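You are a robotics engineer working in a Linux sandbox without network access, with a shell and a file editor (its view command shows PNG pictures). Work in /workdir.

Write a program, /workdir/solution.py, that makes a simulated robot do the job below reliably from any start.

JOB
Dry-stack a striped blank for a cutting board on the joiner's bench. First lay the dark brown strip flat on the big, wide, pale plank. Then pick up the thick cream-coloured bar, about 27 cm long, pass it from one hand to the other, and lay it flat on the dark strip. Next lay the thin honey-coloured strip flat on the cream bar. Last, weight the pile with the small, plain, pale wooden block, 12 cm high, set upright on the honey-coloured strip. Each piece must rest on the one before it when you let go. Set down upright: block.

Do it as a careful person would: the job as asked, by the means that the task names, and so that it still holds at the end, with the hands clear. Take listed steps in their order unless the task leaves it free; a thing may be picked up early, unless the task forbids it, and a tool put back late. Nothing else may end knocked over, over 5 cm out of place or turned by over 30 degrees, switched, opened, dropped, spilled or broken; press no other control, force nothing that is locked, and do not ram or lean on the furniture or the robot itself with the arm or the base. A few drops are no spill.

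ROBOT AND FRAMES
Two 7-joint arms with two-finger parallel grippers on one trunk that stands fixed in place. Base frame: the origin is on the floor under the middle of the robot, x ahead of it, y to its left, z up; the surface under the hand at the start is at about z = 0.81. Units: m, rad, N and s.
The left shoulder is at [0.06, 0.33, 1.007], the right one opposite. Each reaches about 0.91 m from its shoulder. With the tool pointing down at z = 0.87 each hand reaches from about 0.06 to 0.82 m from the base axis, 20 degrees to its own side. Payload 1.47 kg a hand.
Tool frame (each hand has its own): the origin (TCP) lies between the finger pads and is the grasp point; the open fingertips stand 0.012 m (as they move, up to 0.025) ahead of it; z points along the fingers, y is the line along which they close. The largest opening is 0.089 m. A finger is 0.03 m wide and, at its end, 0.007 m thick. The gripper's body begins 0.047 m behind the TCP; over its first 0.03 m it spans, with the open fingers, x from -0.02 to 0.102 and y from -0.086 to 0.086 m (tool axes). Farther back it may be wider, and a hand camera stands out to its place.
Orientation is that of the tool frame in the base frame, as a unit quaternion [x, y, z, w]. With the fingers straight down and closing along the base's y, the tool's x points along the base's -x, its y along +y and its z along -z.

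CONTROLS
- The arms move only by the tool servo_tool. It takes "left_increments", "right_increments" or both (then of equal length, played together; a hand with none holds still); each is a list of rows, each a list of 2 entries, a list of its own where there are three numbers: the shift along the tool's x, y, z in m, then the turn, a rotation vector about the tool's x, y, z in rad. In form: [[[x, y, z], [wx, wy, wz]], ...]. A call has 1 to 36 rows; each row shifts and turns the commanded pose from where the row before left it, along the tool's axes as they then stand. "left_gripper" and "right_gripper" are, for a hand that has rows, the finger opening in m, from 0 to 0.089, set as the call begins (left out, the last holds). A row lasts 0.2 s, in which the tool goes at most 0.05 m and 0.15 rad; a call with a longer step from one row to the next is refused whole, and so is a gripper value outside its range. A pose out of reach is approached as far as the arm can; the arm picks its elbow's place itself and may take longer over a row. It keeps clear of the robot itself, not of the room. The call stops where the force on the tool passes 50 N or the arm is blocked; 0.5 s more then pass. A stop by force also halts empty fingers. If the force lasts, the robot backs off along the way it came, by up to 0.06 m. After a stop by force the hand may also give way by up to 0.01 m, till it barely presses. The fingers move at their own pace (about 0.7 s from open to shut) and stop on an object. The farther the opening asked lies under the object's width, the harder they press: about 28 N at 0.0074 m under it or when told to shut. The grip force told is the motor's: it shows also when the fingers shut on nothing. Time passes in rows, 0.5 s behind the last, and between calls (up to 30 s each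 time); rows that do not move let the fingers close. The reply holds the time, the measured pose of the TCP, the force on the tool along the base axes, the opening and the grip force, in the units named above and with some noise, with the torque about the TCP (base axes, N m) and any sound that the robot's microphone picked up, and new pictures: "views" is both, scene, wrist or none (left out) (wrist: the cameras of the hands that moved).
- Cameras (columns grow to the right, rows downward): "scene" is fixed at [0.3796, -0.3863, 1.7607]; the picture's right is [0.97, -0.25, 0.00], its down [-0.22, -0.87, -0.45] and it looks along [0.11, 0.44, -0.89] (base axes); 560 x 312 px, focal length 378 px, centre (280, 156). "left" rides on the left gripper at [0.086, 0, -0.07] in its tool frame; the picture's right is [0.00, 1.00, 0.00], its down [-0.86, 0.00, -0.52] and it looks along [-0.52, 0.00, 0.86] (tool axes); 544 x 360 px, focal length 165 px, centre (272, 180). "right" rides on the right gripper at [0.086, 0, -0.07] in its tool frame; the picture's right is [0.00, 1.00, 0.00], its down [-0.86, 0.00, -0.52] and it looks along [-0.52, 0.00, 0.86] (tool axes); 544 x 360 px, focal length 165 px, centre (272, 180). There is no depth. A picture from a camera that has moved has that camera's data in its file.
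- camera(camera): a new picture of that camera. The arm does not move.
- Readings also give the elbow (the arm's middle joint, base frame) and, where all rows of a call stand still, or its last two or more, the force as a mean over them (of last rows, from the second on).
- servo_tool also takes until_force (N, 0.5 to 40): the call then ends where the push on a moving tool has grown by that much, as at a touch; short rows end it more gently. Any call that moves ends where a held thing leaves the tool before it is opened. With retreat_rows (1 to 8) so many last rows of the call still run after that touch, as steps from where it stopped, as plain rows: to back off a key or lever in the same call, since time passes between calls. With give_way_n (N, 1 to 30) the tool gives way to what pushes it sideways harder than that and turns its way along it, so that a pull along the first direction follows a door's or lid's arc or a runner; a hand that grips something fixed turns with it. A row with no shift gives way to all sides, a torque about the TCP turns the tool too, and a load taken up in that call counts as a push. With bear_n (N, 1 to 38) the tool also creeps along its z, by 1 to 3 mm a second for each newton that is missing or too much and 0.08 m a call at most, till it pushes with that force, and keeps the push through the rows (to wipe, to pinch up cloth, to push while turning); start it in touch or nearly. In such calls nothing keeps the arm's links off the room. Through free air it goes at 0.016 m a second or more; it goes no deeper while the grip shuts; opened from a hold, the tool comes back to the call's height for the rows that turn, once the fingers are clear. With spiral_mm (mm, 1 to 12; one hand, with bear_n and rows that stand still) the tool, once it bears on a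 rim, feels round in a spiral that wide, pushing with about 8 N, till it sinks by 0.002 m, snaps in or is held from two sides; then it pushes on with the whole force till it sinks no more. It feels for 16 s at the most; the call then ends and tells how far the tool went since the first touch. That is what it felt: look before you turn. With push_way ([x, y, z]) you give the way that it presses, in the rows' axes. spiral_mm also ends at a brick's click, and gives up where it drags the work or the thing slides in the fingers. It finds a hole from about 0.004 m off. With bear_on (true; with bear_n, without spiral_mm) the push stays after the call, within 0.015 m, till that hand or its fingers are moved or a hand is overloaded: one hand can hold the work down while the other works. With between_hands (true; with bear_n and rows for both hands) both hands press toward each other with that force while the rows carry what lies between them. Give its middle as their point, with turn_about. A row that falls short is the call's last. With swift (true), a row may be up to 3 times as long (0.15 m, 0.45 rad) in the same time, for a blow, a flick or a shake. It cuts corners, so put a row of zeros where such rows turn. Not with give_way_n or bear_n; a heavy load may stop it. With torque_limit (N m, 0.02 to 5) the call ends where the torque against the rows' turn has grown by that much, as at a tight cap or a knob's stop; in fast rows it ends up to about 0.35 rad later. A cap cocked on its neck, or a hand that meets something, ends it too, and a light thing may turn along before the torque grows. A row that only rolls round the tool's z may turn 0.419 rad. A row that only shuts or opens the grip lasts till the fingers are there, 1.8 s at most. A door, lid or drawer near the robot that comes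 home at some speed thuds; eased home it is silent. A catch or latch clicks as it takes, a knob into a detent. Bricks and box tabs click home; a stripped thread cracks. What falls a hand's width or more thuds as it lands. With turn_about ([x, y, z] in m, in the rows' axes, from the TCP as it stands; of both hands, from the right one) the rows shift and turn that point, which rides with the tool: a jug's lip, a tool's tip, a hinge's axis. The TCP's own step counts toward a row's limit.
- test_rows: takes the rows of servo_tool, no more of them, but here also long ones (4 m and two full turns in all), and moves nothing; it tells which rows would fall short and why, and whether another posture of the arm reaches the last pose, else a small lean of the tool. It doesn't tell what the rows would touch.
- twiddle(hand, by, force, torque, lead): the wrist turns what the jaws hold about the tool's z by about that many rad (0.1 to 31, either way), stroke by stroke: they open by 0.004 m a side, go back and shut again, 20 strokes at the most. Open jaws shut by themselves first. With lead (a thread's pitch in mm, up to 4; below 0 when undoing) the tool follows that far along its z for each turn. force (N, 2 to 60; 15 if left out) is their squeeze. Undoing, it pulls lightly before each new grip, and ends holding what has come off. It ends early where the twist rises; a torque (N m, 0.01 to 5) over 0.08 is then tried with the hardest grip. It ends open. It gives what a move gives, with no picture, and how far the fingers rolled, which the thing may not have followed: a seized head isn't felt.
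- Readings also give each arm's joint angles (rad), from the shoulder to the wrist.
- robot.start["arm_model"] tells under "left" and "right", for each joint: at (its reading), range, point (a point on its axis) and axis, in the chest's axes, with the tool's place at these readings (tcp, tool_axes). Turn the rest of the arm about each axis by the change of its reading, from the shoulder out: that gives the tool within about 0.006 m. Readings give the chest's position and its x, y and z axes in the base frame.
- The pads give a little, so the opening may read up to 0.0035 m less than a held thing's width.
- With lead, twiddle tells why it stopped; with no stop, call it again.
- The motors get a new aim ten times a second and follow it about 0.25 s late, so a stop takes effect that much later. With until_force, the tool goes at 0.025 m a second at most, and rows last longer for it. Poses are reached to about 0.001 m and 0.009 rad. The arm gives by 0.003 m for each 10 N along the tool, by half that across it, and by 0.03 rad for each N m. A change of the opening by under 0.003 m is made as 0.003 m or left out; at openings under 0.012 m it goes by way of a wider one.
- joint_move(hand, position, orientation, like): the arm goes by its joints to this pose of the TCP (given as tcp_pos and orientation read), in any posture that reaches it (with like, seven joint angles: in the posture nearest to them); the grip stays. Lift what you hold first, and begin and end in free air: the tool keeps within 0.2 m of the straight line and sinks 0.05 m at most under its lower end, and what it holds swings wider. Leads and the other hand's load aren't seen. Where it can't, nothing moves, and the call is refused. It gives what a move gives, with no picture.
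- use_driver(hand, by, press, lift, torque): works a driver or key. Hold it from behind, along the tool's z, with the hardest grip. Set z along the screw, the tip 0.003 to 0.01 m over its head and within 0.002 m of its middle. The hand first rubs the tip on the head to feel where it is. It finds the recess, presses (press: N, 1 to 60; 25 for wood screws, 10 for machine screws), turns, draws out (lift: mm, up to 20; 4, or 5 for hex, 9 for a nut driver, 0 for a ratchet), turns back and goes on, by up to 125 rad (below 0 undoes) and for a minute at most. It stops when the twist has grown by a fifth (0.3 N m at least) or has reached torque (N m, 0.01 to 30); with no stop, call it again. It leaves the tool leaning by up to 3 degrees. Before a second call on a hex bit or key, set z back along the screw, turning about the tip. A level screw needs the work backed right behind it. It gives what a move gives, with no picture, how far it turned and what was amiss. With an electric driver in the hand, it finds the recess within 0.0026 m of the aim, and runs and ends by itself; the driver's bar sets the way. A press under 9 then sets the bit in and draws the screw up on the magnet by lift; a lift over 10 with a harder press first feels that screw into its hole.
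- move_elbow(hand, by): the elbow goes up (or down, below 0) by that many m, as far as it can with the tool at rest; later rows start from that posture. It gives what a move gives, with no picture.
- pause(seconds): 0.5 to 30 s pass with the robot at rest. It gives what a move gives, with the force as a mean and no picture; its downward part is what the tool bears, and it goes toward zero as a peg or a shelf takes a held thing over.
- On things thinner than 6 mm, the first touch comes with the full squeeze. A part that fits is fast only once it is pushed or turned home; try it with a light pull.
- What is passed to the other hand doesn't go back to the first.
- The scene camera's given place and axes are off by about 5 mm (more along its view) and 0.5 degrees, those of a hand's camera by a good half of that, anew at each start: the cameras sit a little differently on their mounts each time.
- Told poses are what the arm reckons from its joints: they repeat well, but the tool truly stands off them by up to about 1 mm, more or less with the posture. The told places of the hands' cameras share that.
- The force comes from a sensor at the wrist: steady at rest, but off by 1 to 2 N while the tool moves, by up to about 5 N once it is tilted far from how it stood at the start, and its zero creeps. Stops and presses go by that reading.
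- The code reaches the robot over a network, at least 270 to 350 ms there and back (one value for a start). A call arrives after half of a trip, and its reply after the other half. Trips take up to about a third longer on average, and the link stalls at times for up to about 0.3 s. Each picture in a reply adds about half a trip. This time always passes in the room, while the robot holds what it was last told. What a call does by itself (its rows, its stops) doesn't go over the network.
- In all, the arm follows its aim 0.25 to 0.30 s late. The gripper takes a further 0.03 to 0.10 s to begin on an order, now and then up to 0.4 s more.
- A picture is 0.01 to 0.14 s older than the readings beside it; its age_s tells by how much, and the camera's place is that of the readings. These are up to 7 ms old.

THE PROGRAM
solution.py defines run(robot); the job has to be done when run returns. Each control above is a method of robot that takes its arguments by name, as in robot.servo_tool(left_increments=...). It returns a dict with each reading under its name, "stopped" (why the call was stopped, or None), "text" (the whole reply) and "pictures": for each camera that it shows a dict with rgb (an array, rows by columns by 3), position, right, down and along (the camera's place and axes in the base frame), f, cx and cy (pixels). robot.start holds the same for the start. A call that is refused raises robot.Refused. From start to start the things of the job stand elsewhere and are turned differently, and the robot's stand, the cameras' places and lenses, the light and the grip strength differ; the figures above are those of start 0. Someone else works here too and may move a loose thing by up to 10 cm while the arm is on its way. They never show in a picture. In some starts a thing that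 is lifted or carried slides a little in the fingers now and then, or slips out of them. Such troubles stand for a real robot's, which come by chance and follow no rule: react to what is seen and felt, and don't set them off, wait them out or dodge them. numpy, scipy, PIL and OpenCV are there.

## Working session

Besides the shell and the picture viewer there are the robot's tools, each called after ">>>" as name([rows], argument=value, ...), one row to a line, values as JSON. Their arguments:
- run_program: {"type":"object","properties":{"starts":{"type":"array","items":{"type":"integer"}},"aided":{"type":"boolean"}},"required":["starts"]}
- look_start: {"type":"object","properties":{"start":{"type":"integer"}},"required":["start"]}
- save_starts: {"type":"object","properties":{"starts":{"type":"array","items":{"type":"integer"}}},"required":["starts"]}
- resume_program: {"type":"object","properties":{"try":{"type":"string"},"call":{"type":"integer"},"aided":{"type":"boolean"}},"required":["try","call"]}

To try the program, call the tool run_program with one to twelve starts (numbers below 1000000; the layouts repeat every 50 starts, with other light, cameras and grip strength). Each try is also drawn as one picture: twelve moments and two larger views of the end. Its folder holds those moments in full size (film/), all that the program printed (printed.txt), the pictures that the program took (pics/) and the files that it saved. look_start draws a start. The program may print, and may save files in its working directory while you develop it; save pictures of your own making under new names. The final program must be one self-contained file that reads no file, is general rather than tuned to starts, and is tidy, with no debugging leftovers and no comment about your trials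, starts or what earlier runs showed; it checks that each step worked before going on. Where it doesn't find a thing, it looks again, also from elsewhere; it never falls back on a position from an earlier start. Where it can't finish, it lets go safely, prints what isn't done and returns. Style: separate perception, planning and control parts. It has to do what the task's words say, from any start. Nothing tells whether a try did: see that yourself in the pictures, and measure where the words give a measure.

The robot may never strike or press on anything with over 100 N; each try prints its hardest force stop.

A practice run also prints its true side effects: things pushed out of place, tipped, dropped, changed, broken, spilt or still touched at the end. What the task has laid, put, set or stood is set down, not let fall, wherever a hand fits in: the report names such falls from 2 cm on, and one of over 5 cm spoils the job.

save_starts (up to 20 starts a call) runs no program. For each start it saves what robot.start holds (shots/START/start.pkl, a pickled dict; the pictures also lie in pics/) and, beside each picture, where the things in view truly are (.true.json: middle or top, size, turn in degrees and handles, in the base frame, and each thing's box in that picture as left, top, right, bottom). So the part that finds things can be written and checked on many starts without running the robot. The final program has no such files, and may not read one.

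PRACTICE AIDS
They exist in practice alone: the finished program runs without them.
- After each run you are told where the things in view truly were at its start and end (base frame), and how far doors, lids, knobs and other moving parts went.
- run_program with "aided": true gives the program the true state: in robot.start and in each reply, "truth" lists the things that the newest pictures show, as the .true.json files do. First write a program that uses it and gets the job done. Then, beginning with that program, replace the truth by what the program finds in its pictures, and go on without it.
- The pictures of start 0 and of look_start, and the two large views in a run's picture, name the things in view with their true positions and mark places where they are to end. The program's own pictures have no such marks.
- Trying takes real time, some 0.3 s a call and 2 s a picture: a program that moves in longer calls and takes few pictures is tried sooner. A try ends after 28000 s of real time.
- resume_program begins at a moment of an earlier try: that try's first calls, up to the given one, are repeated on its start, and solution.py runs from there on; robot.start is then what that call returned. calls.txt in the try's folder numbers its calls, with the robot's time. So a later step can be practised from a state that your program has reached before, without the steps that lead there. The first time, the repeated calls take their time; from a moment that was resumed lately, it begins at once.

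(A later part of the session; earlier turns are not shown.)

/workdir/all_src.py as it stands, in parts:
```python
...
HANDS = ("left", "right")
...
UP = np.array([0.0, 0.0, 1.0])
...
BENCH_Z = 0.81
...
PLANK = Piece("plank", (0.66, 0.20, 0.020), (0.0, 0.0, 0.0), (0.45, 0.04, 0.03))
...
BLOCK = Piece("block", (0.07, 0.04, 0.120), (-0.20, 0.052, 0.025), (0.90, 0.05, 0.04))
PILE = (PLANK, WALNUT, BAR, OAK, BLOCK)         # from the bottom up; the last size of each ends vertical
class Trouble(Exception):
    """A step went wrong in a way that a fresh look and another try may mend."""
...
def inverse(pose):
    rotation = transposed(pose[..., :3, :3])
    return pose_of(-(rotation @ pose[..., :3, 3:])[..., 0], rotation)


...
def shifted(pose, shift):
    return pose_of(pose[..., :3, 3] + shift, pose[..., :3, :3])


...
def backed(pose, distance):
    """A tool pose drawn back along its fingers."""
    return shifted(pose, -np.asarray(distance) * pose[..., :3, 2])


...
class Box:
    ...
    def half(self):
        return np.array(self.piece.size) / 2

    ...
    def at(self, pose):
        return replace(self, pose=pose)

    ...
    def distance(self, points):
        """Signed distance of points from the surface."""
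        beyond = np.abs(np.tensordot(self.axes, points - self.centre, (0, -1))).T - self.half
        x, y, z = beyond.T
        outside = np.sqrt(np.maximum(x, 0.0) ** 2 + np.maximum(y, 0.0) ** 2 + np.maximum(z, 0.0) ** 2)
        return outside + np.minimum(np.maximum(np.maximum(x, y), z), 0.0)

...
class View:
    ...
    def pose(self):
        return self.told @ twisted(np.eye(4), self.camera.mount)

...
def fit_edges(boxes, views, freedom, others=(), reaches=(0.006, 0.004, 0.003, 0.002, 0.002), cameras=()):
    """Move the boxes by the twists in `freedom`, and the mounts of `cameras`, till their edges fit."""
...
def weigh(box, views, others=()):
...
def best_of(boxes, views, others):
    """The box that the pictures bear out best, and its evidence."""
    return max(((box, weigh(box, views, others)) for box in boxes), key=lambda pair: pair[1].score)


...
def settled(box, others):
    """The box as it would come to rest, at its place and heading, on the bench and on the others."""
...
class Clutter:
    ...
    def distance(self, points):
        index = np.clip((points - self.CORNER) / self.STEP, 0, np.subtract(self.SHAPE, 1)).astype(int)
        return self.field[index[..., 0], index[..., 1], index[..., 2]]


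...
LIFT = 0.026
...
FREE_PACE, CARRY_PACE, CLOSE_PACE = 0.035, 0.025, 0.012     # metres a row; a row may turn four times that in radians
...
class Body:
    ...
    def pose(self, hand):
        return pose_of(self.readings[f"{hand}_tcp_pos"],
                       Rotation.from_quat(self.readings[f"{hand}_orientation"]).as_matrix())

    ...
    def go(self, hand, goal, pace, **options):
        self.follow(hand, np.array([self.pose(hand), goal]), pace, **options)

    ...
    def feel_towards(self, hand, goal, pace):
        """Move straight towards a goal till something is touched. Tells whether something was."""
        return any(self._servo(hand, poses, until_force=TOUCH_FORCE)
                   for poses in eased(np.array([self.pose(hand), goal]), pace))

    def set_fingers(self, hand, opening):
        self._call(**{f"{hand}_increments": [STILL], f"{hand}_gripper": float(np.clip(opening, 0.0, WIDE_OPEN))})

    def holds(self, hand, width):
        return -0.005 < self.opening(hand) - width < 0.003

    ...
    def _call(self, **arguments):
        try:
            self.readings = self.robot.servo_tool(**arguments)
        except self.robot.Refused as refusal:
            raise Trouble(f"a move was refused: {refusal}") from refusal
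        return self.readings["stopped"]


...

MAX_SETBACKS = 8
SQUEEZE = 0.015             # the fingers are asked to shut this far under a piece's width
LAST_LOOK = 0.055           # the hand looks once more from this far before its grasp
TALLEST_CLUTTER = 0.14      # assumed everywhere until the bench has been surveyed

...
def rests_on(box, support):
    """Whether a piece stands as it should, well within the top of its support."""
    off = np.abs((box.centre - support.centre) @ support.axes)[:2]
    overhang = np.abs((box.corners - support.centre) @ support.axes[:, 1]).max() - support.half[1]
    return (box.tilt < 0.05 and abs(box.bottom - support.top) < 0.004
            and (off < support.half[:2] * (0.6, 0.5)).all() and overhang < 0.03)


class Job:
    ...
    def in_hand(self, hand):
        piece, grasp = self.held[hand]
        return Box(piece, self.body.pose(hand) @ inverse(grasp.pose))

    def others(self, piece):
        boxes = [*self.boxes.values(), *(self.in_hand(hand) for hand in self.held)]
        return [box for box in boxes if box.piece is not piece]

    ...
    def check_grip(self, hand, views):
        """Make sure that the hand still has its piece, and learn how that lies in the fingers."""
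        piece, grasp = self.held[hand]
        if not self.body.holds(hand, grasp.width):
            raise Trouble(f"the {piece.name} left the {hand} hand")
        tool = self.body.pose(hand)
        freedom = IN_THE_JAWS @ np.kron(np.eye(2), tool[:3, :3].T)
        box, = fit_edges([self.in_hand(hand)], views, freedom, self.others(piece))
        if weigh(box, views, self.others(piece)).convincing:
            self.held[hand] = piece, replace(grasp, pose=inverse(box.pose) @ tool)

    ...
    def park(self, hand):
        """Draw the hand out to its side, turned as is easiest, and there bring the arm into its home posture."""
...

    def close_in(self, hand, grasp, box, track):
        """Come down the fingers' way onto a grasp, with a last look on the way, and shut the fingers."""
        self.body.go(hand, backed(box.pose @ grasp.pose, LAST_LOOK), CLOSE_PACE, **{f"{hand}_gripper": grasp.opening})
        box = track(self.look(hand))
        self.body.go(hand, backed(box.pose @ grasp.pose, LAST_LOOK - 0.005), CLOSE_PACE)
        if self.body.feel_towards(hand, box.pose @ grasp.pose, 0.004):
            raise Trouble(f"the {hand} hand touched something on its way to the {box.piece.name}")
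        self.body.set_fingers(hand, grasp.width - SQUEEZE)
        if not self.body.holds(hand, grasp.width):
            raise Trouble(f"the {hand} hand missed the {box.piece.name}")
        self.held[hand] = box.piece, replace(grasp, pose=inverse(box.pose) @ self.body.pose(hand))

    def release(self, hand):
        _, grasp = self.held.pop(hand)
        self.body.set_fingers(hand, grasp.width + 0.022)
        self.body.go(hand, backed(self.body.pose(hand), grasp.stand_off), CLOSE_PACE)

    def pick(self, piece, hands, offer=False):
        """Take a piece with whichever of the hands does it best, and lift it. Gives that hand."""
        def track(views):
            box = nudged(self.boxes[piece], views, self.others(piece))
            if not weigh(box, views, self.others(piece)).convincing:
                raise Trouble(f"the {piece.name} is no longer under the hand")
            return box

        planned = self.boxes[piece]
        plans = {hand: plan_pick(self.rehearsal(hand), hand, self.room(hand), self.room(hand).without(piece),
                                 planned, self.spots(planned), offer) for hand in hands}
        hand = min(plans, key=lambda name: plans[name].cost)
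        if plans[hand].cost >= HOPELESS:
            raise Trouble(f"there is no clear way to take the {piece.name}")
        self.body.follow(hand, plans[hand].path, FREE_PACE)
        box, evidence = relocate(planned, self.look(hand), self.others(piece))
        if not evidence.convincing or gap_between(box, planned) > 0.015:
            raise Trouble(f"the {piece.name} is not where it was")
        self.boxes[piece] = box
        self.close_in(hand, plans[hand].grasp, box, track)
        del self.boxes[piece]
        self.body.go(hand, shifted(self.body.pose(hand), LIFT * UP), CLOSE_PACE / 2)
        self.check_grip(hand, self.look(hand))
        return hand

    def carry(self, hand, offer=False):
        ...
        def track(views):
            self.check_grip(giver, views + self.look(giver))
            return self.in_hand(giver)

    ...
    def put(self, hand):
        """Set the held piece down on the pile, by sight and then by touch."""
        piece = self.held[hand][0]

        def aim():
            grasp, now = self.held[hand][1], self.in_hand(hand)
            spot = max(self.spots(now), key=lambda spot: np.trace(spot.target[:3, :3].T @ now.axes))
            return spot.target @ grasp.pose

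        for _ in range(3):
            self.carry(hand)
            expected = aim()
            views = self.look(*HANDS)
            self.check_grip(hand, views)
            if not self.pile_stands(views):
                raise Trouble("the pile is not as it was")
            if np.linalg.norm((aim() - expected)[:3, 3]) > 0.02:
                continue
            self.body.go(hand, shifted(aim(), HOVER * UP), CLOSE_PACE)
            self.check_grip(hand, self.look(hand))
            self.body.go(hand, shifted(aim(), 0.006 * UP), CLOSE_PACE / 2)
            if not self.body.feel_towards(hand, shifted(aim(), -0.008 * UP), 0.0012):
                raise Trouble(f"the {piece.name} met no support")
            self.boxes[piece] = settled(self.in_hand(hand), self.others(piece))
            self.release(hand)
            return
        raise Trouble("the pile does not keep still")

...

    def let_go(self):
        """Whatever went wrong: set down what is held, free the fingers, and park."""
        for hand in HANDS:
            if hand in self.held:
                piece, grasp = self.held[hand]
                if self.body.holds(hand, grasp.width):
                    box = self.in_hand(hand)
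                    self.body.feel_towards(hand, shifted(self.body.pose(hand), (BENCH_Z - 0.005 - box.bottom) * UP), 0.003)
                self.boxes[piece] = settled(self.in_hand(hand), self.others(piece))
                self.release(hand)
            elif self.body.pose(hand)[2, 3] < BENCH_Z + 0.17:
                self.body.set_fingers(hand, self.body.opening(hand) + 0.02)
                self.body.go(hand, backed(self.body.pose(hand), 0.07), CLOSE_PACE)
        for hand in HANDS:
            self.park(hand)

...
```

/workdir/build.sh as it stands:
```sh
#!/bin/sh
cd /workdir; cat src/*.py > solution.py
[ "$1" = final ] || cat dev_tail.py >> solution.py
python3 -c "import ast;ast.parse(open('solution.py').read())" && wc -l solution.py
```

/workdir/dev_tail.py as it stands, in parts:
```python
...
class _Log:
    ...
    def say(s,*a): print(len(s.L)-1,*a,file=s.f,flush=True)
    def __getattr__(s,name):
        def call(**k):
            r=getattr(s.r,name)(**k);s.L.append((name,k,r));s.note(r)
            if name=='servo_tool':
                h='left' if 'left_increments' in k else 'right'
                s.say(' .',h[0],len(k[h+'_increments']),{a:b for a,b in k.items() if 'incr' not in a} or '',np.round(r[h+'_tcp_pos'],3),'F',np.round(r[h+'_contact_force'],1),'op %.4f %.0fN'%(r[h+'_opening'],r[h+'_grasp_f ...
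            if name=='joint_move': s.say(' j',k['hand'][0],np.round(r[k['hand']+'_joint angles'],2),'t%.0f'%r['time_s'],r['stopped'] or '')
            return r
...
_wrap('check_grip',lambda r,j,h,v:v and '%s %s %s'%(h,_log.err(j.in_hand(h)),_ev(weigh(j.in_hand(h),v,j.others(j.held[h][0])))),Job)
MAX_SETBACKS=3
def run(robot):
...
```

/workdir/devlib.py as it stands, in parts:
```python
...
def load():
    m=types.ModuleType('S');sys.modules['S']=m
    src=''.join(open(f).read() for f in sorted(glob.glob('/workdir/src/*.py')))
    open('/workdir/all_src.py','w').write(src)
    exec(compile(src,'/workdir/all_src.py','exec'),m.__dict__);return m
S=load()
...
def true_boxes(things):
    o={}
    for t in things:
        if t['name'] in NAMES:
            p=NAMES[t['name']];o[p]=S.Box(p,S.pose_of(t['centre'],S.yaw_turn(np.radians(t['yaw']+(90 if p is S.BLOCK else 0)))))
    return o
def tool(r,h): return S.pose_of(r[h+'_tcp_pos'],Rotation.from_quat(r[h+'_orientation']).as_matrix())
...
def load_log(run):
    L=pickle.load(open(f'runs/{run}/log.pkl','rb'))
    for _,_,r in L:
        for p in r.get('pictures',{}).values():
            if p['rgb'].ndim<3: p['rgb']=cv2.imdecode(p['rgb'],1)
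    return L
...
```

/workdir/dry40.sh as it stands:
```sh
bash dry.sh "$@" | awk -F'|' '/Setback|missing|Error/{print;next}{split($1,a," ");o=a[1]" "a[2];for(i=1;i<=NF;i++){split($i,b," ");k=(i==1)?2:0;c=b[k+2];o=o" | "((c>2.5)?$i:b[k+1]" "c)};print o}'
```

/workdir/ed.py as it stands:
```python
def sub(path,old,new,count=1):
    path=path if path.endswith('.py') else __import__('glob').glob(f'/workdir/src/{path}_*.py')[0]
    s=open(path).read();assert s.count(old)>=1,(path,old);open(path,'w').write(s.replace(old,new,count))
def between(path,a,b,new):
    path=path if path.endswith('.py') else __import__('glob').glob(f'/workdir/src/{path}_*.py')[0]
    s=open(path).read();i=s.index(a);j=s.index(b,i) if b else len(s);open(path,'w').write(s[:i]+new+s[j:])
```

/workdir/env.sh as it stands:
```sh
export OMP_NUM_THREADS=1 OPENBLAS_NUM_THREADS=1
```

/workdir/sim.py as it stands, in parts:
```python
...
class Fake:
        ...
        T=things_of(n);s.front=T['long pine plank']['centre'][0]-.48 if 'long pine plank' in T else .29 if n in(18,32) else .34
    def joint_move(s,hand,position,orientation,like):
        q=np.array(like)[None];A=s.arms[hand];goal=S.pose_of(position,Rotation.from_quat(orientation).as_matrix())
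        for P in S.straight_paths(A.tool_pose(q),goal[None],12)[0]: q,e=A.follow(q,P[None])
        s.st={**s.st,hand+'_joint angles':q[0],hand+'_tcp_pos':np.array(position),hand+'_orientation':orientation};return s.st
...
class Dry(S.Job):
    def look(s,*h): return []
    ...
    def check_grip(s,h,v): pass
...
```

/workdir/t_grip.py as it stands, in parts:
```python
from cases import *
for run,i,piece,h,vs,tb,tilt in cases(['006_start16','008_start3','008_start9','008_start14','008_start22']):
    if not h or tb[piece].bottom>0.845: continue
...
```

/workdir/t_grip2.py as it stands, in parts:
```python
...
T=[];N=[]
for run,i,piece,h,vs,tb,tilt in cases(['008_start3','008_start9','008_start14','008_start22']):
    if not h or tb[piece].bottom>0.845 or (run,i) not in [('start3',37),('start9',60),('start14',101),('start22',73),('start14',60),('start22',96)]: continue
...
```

View /workdir/v/a.png

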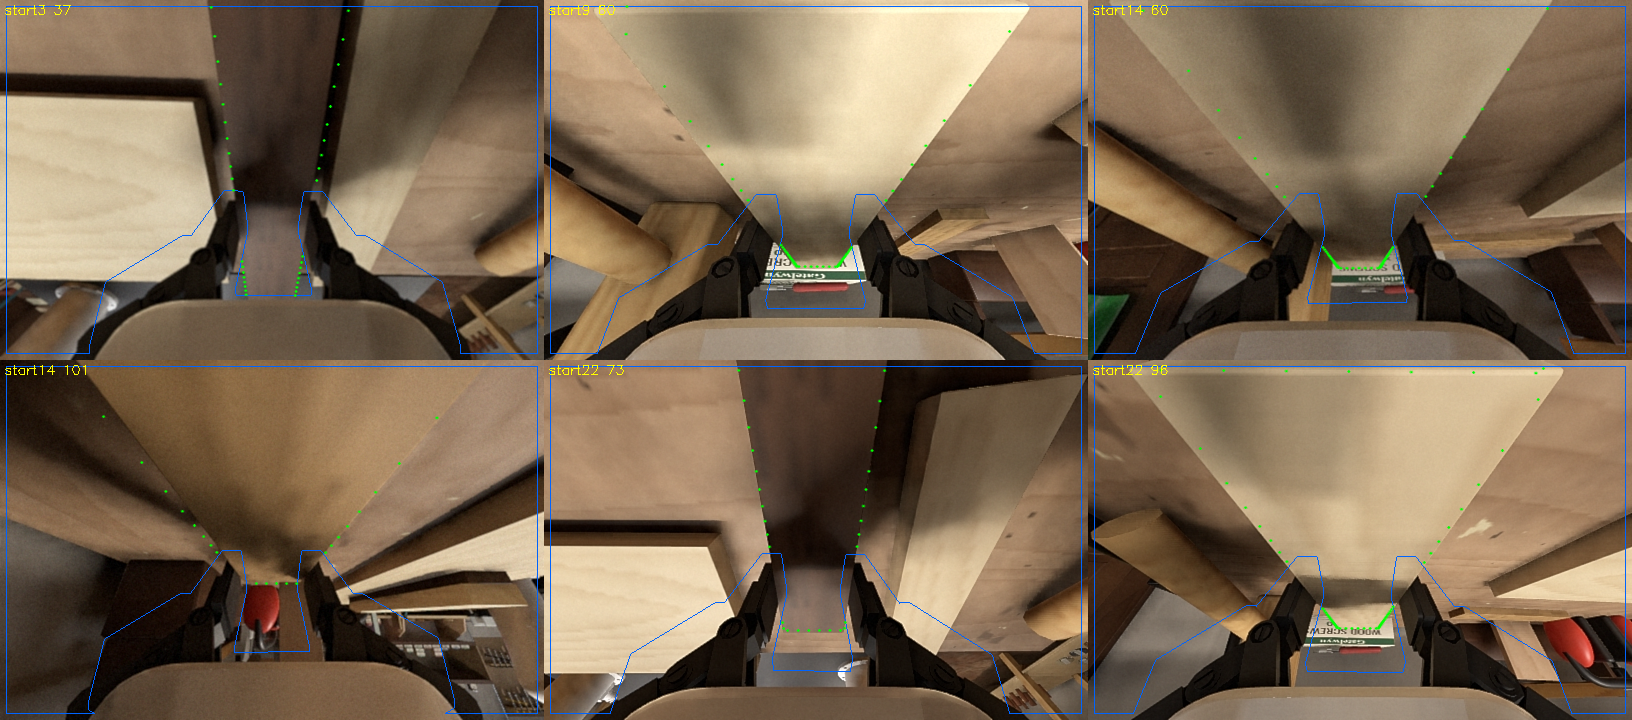

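```bash
cd /workdir && . ./env.sh; cat > t_tq.py <<'E'
from devlib import *
np.set_printoptions(precision=3,suppress=True,linewidth=200)
for run in ['006_start16','008_start3','008_start9','008_start14','008_start22']:
    L=pickle.load(open(f'runs/{run}/log.pkl','rb'));T={}
    for i,(nm,k,r) in enumerate(L):
        for t in r.get('truth') or []: T[t['name']]=t
        if nm!='servo_tool': continue
        for h in S.HANDS:
            if k.get(h+'_gripper',1)<0.05 and len(k[h+'_increments'])==1 and i+1<len(L) and L[i+1][0]=='servo_tool' and h+'_increments' in L[i+1][1]:
                a,b,c=L[i-1][2],L[i+1][2],L[i+2][2];tb=true_boxes(T.values());P=tool(r,h)
                piece=min(S.PILE[1:],key=lambda p:tb[p].distance(P[None,:3,3])[0])
                dF=np.subtract(b[h+'_contact_force'],a[h+'_contact_force']);dT=np.subtract(b[h+'_ft_torque'],a[h+'_ft_torque'])
                print(run,i,piece.name,'dF',dF,'dT',dT,'lever',np.array([dT[1],-dT[0]])/-dF[2],'true',(tb[piece].centre-P[:3,3])[:2],np.array(a[h+'_ft_torque']))
E
python3 t_tq.py; python3 - <<'E'
import pickle
L=pickle.load(open('/workdir/runs/008_start22/log.pkl','rb'))
print(L[72][2]['text']);print(L[73][2]['text']); print(L[73][2].keys())
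E
```

```text
time_s: 181.0
left_tcp_pos: [0.3597, 0.5602, 1.1003]
left_orientation: [-0.501, 0.865, 0.001, 0.0]
left_contact_force: [-0.2, -0.2, 0.2]
left_ft_torque: [0.03, -0.03, 0.0]
left_opening: 0.0888
left_grasp_force: 0.1
left_joint angles: [0.356, -0.511, -0.754, 1.981, -0.344, 1.548, -2.414]
left_elbow: [-0.03, 0.4019, 1.2811]
right_tcp_pos: [0.4625, -0.2097, 0.8609]
right_orientation: [1.0, 0.001, -0.001, 0.004]
right_contact_force: [-0.1, 0.1, -1.1]
right_ft_torque: [0.0, 0.11, 0.0]
right_opening: 0.05
right_grasp_force: 25.0
right_joint angles: [0.405, -0.003, -0.112, 2.377, -0.01, 0.773, 0.3]
right_elbow: [0.109, -0.3148, 1.3]
right joints allow a turn about the tool's z of: [2.618, -3.316]
chest position: [0.0001, -0.0, 1.0071]
chest axes: [[1.0, 0.0, -0.0001], [0.0, 1.0, 0.0], [0.0001, 0.0, 1.0]]
taken
dict_keys(['stopped', 'text', 'taken', 'truth', 'pictures'])Traceback (most recent call last):
  File "/workdir/t_tq.py", line 12, in <module>
    dF=np.subtract(b[h+'_contact_force'],a[h+'_contact_force']);dT=np.subtract(b[h+'_ft_torque'],a[h+'_ft_torque'])
                                         ~^^^^^^^^^^^^^^^^^^^^
KeyError: 'right_contact_force'
```

```bash
cd /workdir && . ./env.sh; sed -i "s/a,b,c=L\[i-1\]\[2\],L\[i+1\]\[2\],L\[i+2\]\[2\]/a,b=[x[2] for x in L[:i] if x[0]=='servo_tool'][-1],L[i+1][2]/" t_tq.py; python3 t_tq.py; python3 - <<'E'
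import pickle,numpy as np
L=pickle.load(open('/workdir/runs/008_start22/log.pkl','rb'))
print([ (r['right_ft_torque']) for n,k,r in L[:30] if n=='servo_tool' and 'left_increments' in k])
print([ (r['left_ft_torque']) for n,k,r in L[64:98] if n=='servo_tool' and 'right_increments' in k])
E
```

```text
006_start16 197 dark strip dF [ 0.  -0.2 -1.3] dT [ 0.04 -0.01 -0.01] lever [-0.008 -0.031] true [0.007 0.001] [ 0.05 -0.03  0.  ]
006_start16 219 cream bar dF [ 0.2  0.1 -2.5] dT [-0.02  0.13  0.  ] lever [0.052 0.008] true [ 0.049 -0.001] [ 0.11 -0.05  0.02]
006_start16 258 honey strip dF [ 0.2 -0.1 -1.3] dT [0.   0.06 0.02] lever [ 0.046 -0.   ] true [0.034 0.011] [0.1  0.   0.02]
008_start3 35 dark strip dF [-0.1 -0.1 -1.5] dT [ 0.   -0.02 -0.01] lever [-0.013 -0.   ] true [0.004 0.   ] [ 0.   -0.01  0.  ]
008_start3 119 dark strip dF [ 0.1 -0.1 -1.4] dT [0.   0.02 0.01] lever [ 0.014 -0.   ] true [-0.004  0.   ] [ 0.02 -0.03 -0.01]
008_start9 35 dark strip dF [-0.2 -0.2 -1.4] dT [ 0.03 -0.03 -0.01] lever [-0.021 -0.021] true [-0.001  0.   ] [-0.02  0.07  0.01]
008_start9 58 cream bar dF [ 0.3  0.1 -2.6] dT [-0.01  0.11  0.  ] lever [0.042 0.004] true [0.034 0.003] [-0.03  0.   -0.02]
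008_start14 35 dark strip dF [ 0.1  0.  -1.4] dT [ 0.    0.01 -0.01] lever [ 0.007 -0.   ] true [0.002 0.   ] [-0.02 -0.06  0.01]
008_start14 58 cream bar dF [ 0.2  0.2 -2. ] dT [ 0.    0.12 -0.01] lever [ 0.06 -0.  ] true [ 0.031 -0.007] [0.05 0.   0.01]
008_start14 99 honey strip dF [ 0.1 -0.1 -1.4] dT [ 0.11  0.01 -0.01] lever [ 0.007 -0.079] true [ 0.    -0.085] [-0.06  0.12  0.09]
008_start22 71 dark strip dF [ 0.1  0.2 -1.3] dT [-0.01  0.13  0.  ] lever [0.1   0.008] true [ 0.089 -0.001] [ 0.01 -0.02  0.  ]
008_start22 94 cream bar dF [ 0.1 -0.1 -2.7] dT [0.   0.07 0.  ] lever [ 0.026 -0.   ] true [0.035 0.004] [0.04 0.02 0.01]
008_start22 134 honey strip dF [ 0.3  0.3 -1.3] dT [-0.01  0.01  0.02] lever [0.008 0.008] true [0. 0.] [-0.04 -0.02 -0.04]
008_start22 157 block dF [-0.5 -0.4 -2.4] dT [ 0.07 -0.01  0.06] lever [-0.004 -0.029] true [ 0.006 -0.012] [-0.38 -0.18 -0.02]
[[0.01, 0.02, 0.0], [0.0, 0.02, 0.0], [-0.01, 0.01, 0.0], [-0.02, -0.04, 0.01], [-0.01, -0.04, 0.01], [0.0, -0.04, 0.01], [-0.03, -0.04, 0.0]]
[[-0.01, -0.04, 0.01], [0.02, -0.01, 0.0], [0.05, -0.02, 0.0], [0.06, 0.02, 0.0], [0.07, -0.03, 0.0], [0.03, -0.03, 0.0], [0.03, 0.0, 0.01], [0.01, -0.03, 0.0], [-0.03, -0.07, 0.0], [0.02, -0.02, 0.01], [0.0, -0.03, 0.0], [0.0, -0.02, 0.01], [0.01, 0.06, 0.01], [-0.05, -0.03, 0.01], [0.0, -0.04, 0.0], [0.01, 0.0, 0.01], [0.01, -0.04, 0.01], [-0.01, 0.01, 0.01], [0.02, -0.01, 0.0], [-0.01, -0.02, 0.0]]
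```

```bash
cd /workdir && python3 - <<'E'
from ed import *
sub('40','''    def holds(self''','''    def load(self, hand):
        """The force on the tool and the torque about it, averaged at rest."""
        self.readings = self.robot.pause(seconds=1.0)
        return np.array([self.readings[f"{hand}_contact_force"], self.readings[f"{hand}_ft_torque"]])

    def holds(self''')
between('50','    def close_in','    def pick','''    def close_in(self, hand, grasp, box, track):
        """Come down the fingers' way onto a grasp, with a last look on the way, and shut the fingers."""
        stand_off = self.body.pose(hand)
        self.body.set_fingers(hand, grasp.opening)
        try:
            self.body.go(hand, backed(box.pose @ grasp.pose, LAST_LOOK), CLOSE_PACE)
            box = track(self.look(hand))
            self.body.go(hand, backed(box.pose @ grasp.pose, LAST_LOOK - 0.005), CLOSE_PACE)
            if self.body.feel_towards(hand, box.pose @ grasp.pose, 0.004):
                raise Trouble(f"the {hand} hand touched something on its way to the {box.piece.name}")
            empty = self.body.load(hand)
            self.body.set_fingers(hand, grasp.width - SQUEEZE)
            if not self.body.holds(hand, grasp.width):
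                self.body.set_fingers(hand, grasp.opening)
                raise Trouble(f"the {hand} hand missed the {box.piece.name}")
        except Trouble:
            self.body.go(hand, stand_off, CLOSE_PACE)
            raise
        self.held[hand] = box.piece, replace(grasp, pose=inverse(box.pose) @ self.body.pose(hand))
        return empty

    def release(self, hand):
        _, grasp = self.held.pop(hand)
        self.body.set_fingers(hand, grasp.opening)
        self.body.go(hand, backed(self.body.pose(hand), grasp.stand_off), CLOSE_PACE)

''')
sub('50','''        self.close_in(hand, plans[hand].grasp, box, track)
        del self.boxes[piece]
        self.body.go(hand, shifted(self.body.pose(hand), LIFT * UP), CLOSE_PACE / 2)
        self.check_grip(hand, self.look(hand))
        return hand
''','''        empty = self.close_in(hand, plans[hand].grasp, box, track)
        del self.boxes[piece]
        self.body.go(hand, shifted(self.body.pose(hand), LIFT * UP), CLOSE_PACE / 2)
        self.check_grip(hand, self.look(hand))
        weight, torque = self.body.load(hand) - empty
        lever = self.in_hand(hand).centre - self.body.pose(hand)[:3, 3]
        if np.linalg.norm(torque - np.cross(lever, weight)) > STRAY_TORQUE:
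            raise Trouble(f"the {piece.name} was not caught where it should be")
        return hand
''')
sub('50','TALLEST_CLUTTER = 0.14 ','STRAY_TORQUE = 0.075        # more than this, unexplained, means that a piece hangs far off its planned place\nTALLEST_CLUTTER = 0.14 ')
sub('50','MAX_SETBACKS = 8','MAX_SETBACKS = 15')
sub('50','''            self.body.go(hand, shifted(aim(), 0.006 * UP), CLOSE_PACE / 2)
            if not self.body.feel_towards(hand, shifted(aim(), -0.008 * UP), 0.0012):''','''            self.body.go(hand, shifted(aim(), 0.012 * UP), CLOSE_PACE / 2)
            if not self.body.feel_towards(hand, shifted(aim(), -0.012 * UP), 0.0012):''')
sub('50','''        box, = fit_edges([self.in_hand(hand)], views, freedom, self.others(piece))
        if weigh(box, views, self.others(piece)).convincing:
''','''        believed, others = self.in_hand(hand), self.others(piece)
        slides = [0.0, *(0.012 * np.kron((1, -1), tool[:3, ::2][:, :2]).T if piece is BLOCK else [])]
        box, evidence = best_of([fit_edges([believed.at(shifted(believed.pose, slide))], views, freedom, others)[0]
                                 for slide in slides], views, others)
        if evidence.convincing:
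''')
sub('50','tool[:3, ::2][:, :2]','tool[:3, (0, 2)]')
between('50','    def let_go','    def run','''    def let_go(self):
        """Whatever went wrong: set down what is still held, and park."""
        for hand, (piece, grasp) in list(self.held.items()):
            still_held = self.body.holds(hand, grasp.width)
            if still_held:
                depth = self.in_hand(hand).bottom - BENCH_Z + 0.005
                self.body.feel_towards(hand, shifted(self.body.pose(hand), -depth * UP), 0.003)
            self.boxes[piece] = settled(self.in_hand(hand), self.others(piece))
            if still_held:
                self.release(hand)
            self.held.pop(hand, None)
        for hand in HANDS:
            self.park(hand)

''')
sub('50','''    return (box.tilt < 0.05 and abs(box.bottom - support.top) < 0.004
            and (off < support.half[:2] * (0.6, 0.5)).all() and overhang < 0.03)''','''    leeway = (0.2, 0.05) if support.piece is PLANK else (0.04, 0.012)
    return box.tilt < 0.05 and abs(box.bottom - support.top) < 0.004 and (off < leeway).all() and overhang < 0.03''')
sub('dev_tail.py',"MAX_SETBACKS=3","MAX_SETBACKS=6")
sub('dev_tail.py',"            if name=='joint_move'","            if name=='pause': s.say(' p',*[np.round(r[h+k],2) for h in HANDS for k in('_contact_force','_ft_torque') if r[h+'_opening']<.0885 or r[h+'_tcp_pos'][2]<1.05])\n            if name=='joint_move'")
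sub('sim.py',"    def joint_move(","    def pause(s,seconds): return s.st\n    def joint_move(")
E
./build.sh; . ./env.sh; (python3 why.py 25b 38o 38b 10b 26b 1b > v/why.txt 2>&1 &) ; bash dry40.sh 3 9 14
```

```text
1535 solution.py
3 39s | r 1.9 | l 1.9 | r 1.4 | l 1.7 | l 1.3
9 41s | r 1.3 | l 2.0 | r 1.5 | l 1.7 | l 1.6
14 51s | r 1.3 | l 2.8 w60+29 off+35 lean24 hd-11 camU | r 1.4 | r 7.8 w50+8 off+50 lean34 hd90 camT | r 3.5 w40+34 off-12 lean66 hd100 camU
('dark strip', | ('dark strip', 'left', np.float64(1.6343882284657947), 'w50+13 off+0 lean12 hd0 camU', 14.610641241073608)
('dark strip', | ('dark strip', 'right', np.float64(1.321499859355547), 'w50+13 off+0 lean0 hd0 cam-', 2.040515661239624)
('cream bar', | ('cream bar', 'left', np.float64(2.754033573453484), 'w60+29 off+35 lean24 hd-11 camU', 5.372069597244263)
('cream bar', | ('cream bar', 'right', np.float64(3.070909730420797), 'w60+29 off+35 lean24 hd-11 camU', 4.992016792297363)
('cream bar', | ('cream bar', 'right', np.float64(1.387706826261354), 'w60+29 off-35 lean24 hd89 camU', 1.6167058944702148)
('honey strip', | ('honey strip', 'left', np.float64(21.627432271865498), 'w50+34 off+0 lean34 hd-90 camT', 3.320876359939575)
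('honey strip', | ('honey strip', 'right', np.float64(7.776114580085792), 'w50+8 off+50 lean34 hd90 camT', 11.515921354293823)
('block', 'left', | np.float64(4.522780631488231), 'w40+34
('block', 'right', | np.float64(3.5233619767053312), 'w40+34
833 82 | [array([ 0.6
```

>>> run_program(starts=[3,9,14], aided=true)

```text
start 3: the program ran to its end; ended at 357 s after 151 calls; force stops 0; side effects: none; picture: runs/009_start3/film.png
truly, at the start (base frame, m): walnut strip middle [0.43, -0.11, 0.817], turned 0.0 degrees; maple plank middle [0.41, 0.27, 0.82], turned -91.0 degrees; maple offcut middle [0.44, -0.183, 0.821], turned -177.0 degrees; oak strip middle [0.694, -0.031, 0.817], turned 0.0 degrees; beech block middle [0.681, 0.102, 0.87], turned -133.0 degrees; joiner mallet middle [0.475, -0.326, 0.875], turned -90.0 degrees; bench holdfast middle [0.476, -0.4, 0.879], turned -90.0 degrees; ear muffs middle [0.65, 0.37, 0.878], turned -75.0 degrees; long pine plank middle [0.77, 0.25, 1.202], turned -90.0 degrees
truly, at the end (base frame, m): walnut strip middle [0.408, 0.193, 0.837], turned 89.0 degrees; maple plank middle [0.41, 0.27, 0.82], turned -91.0 degrees; maple offcut middle [0.412, 0.185, 0.855], turned 89.0 degrees; oak strip middle [0.41, 0.185, 0.873], turned 89.0 degrees; beech block middle [0.411, 0.182, 0.94], turned 179.0 degrees; bench holdfast middle [0.476, -0.4, 0.879], turned -90.0 degrees; belt sander middle [0.477, 0.718, 0.912], turned -90.0 degrees; joiner mallet middle [0.475, -0.326, 0.875], turned -90.0 degrees; dowel jig middle [0.61, 0.565, 0.875], turned -85.0 degrees; aluminium track middle [0.65, 0.83, 1.175], turned -90.0 degrees; long padauk plank middle [0.73, 0.45, 1.235], turned -90.0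 degrees; wood shaving middle [0.485, 0.859, 0.848], turned -70.0 degrees; ear muffs middle [0.65, 0.37, 0.878], turned -75.0 degrees; wood shaving middle [0.507, 0.874, 0.839], turned -126.0 degrees; wood shaving middle [0.416, 0.893, 0.819], turned -2.0 degrees
The dark strip is laid.
The cream bar is laid.
The honey strip is laid.
The block is laid.

start 9: the program ran to its end; ended at 593 s after 234 calls; force stops 0; side effects: none; picture: runs/009_start9/film.png
truly, at the start (base frame, m): walnut strip middle [0.476, -0.16, 0.817], turned 0.0 degrees; maple plank middle [0.411, 0.227, 0.82], turned -96.0 degrees; maple offcut middle [0.566, -0.237, 0.821], turned -177.0 degrees; oak strip middle [0.708, -0.066, 0.817], turned 5.0 degrees; beech block middle [0.671, 0.09, 0.87], turned 61.0 degrees; joiner mallet middle [0.521, -0.376, 0.875], turned -90.0 degrees; long pine plank middle [0.77, 0.25, 1.202], turned -90.0 degrees
truly, at the end (base frame, m): walnut strip middle [0.406, 0.18, 0.837], turned -95.0 degrees; maple plank middle [0.411, 0.227, 0.82], turned -96.0 degrees; maple offcut middle [0.404, 0.179, 0.855], turned 85.0 degrees; oak strip middle [0.404, 0.18, 0.873], turned 85.0 degrees; beech block middle [0.404, 0.181, 0.94], turned -5.0 degrees; belt sander middle [0.477, 0.718, 0.912], turned -90.0 degrees; joiner mallet middle [0.521, -0.376, 0.875], turned -90.0 degrees; bench holdfast middle [0.522, -0.45, 0.879], turned -90.0 degrees; dowel jig middle [0.656, 0.515, 0.875], turned -85.0 degrees; aluminium track middle [0.65, 0.83, 1.175], turned -90.0 degrees; long padauk plank middle [0.73, 0.45, 1.235], turned -90.0 degrees; wood shaving middle [0.485, 0.859, 0.848], turned -70.0 degrees; wood shaving middle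 [0.507, 0.874, 0.839], turned -126.0 degrees; wood shaving middle [0.416, 0.893, 0.819], turned -2.0 degrees
Setback: the dark strip is no longer under the hand.
The dark strip is laid.
The cream bar is laid.
Setback: the left hand was stopped: stopped in row 5 (left hand): the held thing left the tool; the commanded pose is now the measured one.
The honey strip is laid.
The block is laid.

start 14: the program ran to its end; ended at 794 s after 318 calls; force stops 0; side effects: bench holdfast was pushed out of place; joiner mallet was pushed out of place; picture: runs/009_start14/film.png
truly, at the start (base frame, m): walnut strip middle [0.492, -0.16, 0.817], turned 0.0 degrees; maple plank middle [0.472, 0.22, 0.82], turned -91.0 degrees; maple offcut middle [0.525, -0.267, 0.821], turned 169.0 degrees; oak strip middle [0.702, -0.11, 0.817], turned -90.0 degrees; beech block middle [0.669, 0.081, 0.87], turned 10.0 degrees; joiner mallet middle [0.536, -0.376, 0.875], turned -90.0 degrees; bench holdfast middle [0.538, -0.45, 0.879], turned -90.0 degrees; long pine plank middle [0.77, 0.25, 1.202], turned -90.0 degrees
truly, at the end (base frame, m): walnut strip middle [0.47, 0.182, 0.837], turned 89.0 degrees; maple plank middle [0.472, 0.22, 0.82], turned -91.0 degrees; maple offcut middle [0.472, 0.181, 0.855], turned 89.0 degrees; oak strip middle [0.473, 0.177, 0.873], turned -91.0 degrees; beech block middle [0.473, 0.179, 0.94], turned 0.0 degrees; joiner mallet middle [0.298, -0.465, 0.875], turned -65.0 degrees; bench holdfast middle [0.357, -0.486, 0.879], turned -68.0 degrees; belt sander middle [0.477, 0.718, 0.912], turned -90.0 degrees; dowel jig middle [0.672, 0.515, 0.875], turned -85.0 degrees; aluminium track middle [0.65, 0.83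, 1.175], turned -90.0 degrees; long padauk plank middle [0.73, 0.45, 1.235], turned -90.0 degrees; wood shaving middle [0.485, 0.859, 0.848], turned -70.0 degrees; wood shaving middle [0.507, 0.874, 0.839], turned -126.0 degrees; wood shaving middle [0.416, 0.892, 0.819], turned -2.0 degrees
The dark strip is laid.
Setback: the cream bar was not caught where it should be.
The cream bar is laid.
Setback: the pile is not as it was.
The cream bar is laid.
Setback: the left hand touched something on its way to the honey strip.
The honey strip is laid.
The block is laid.
```

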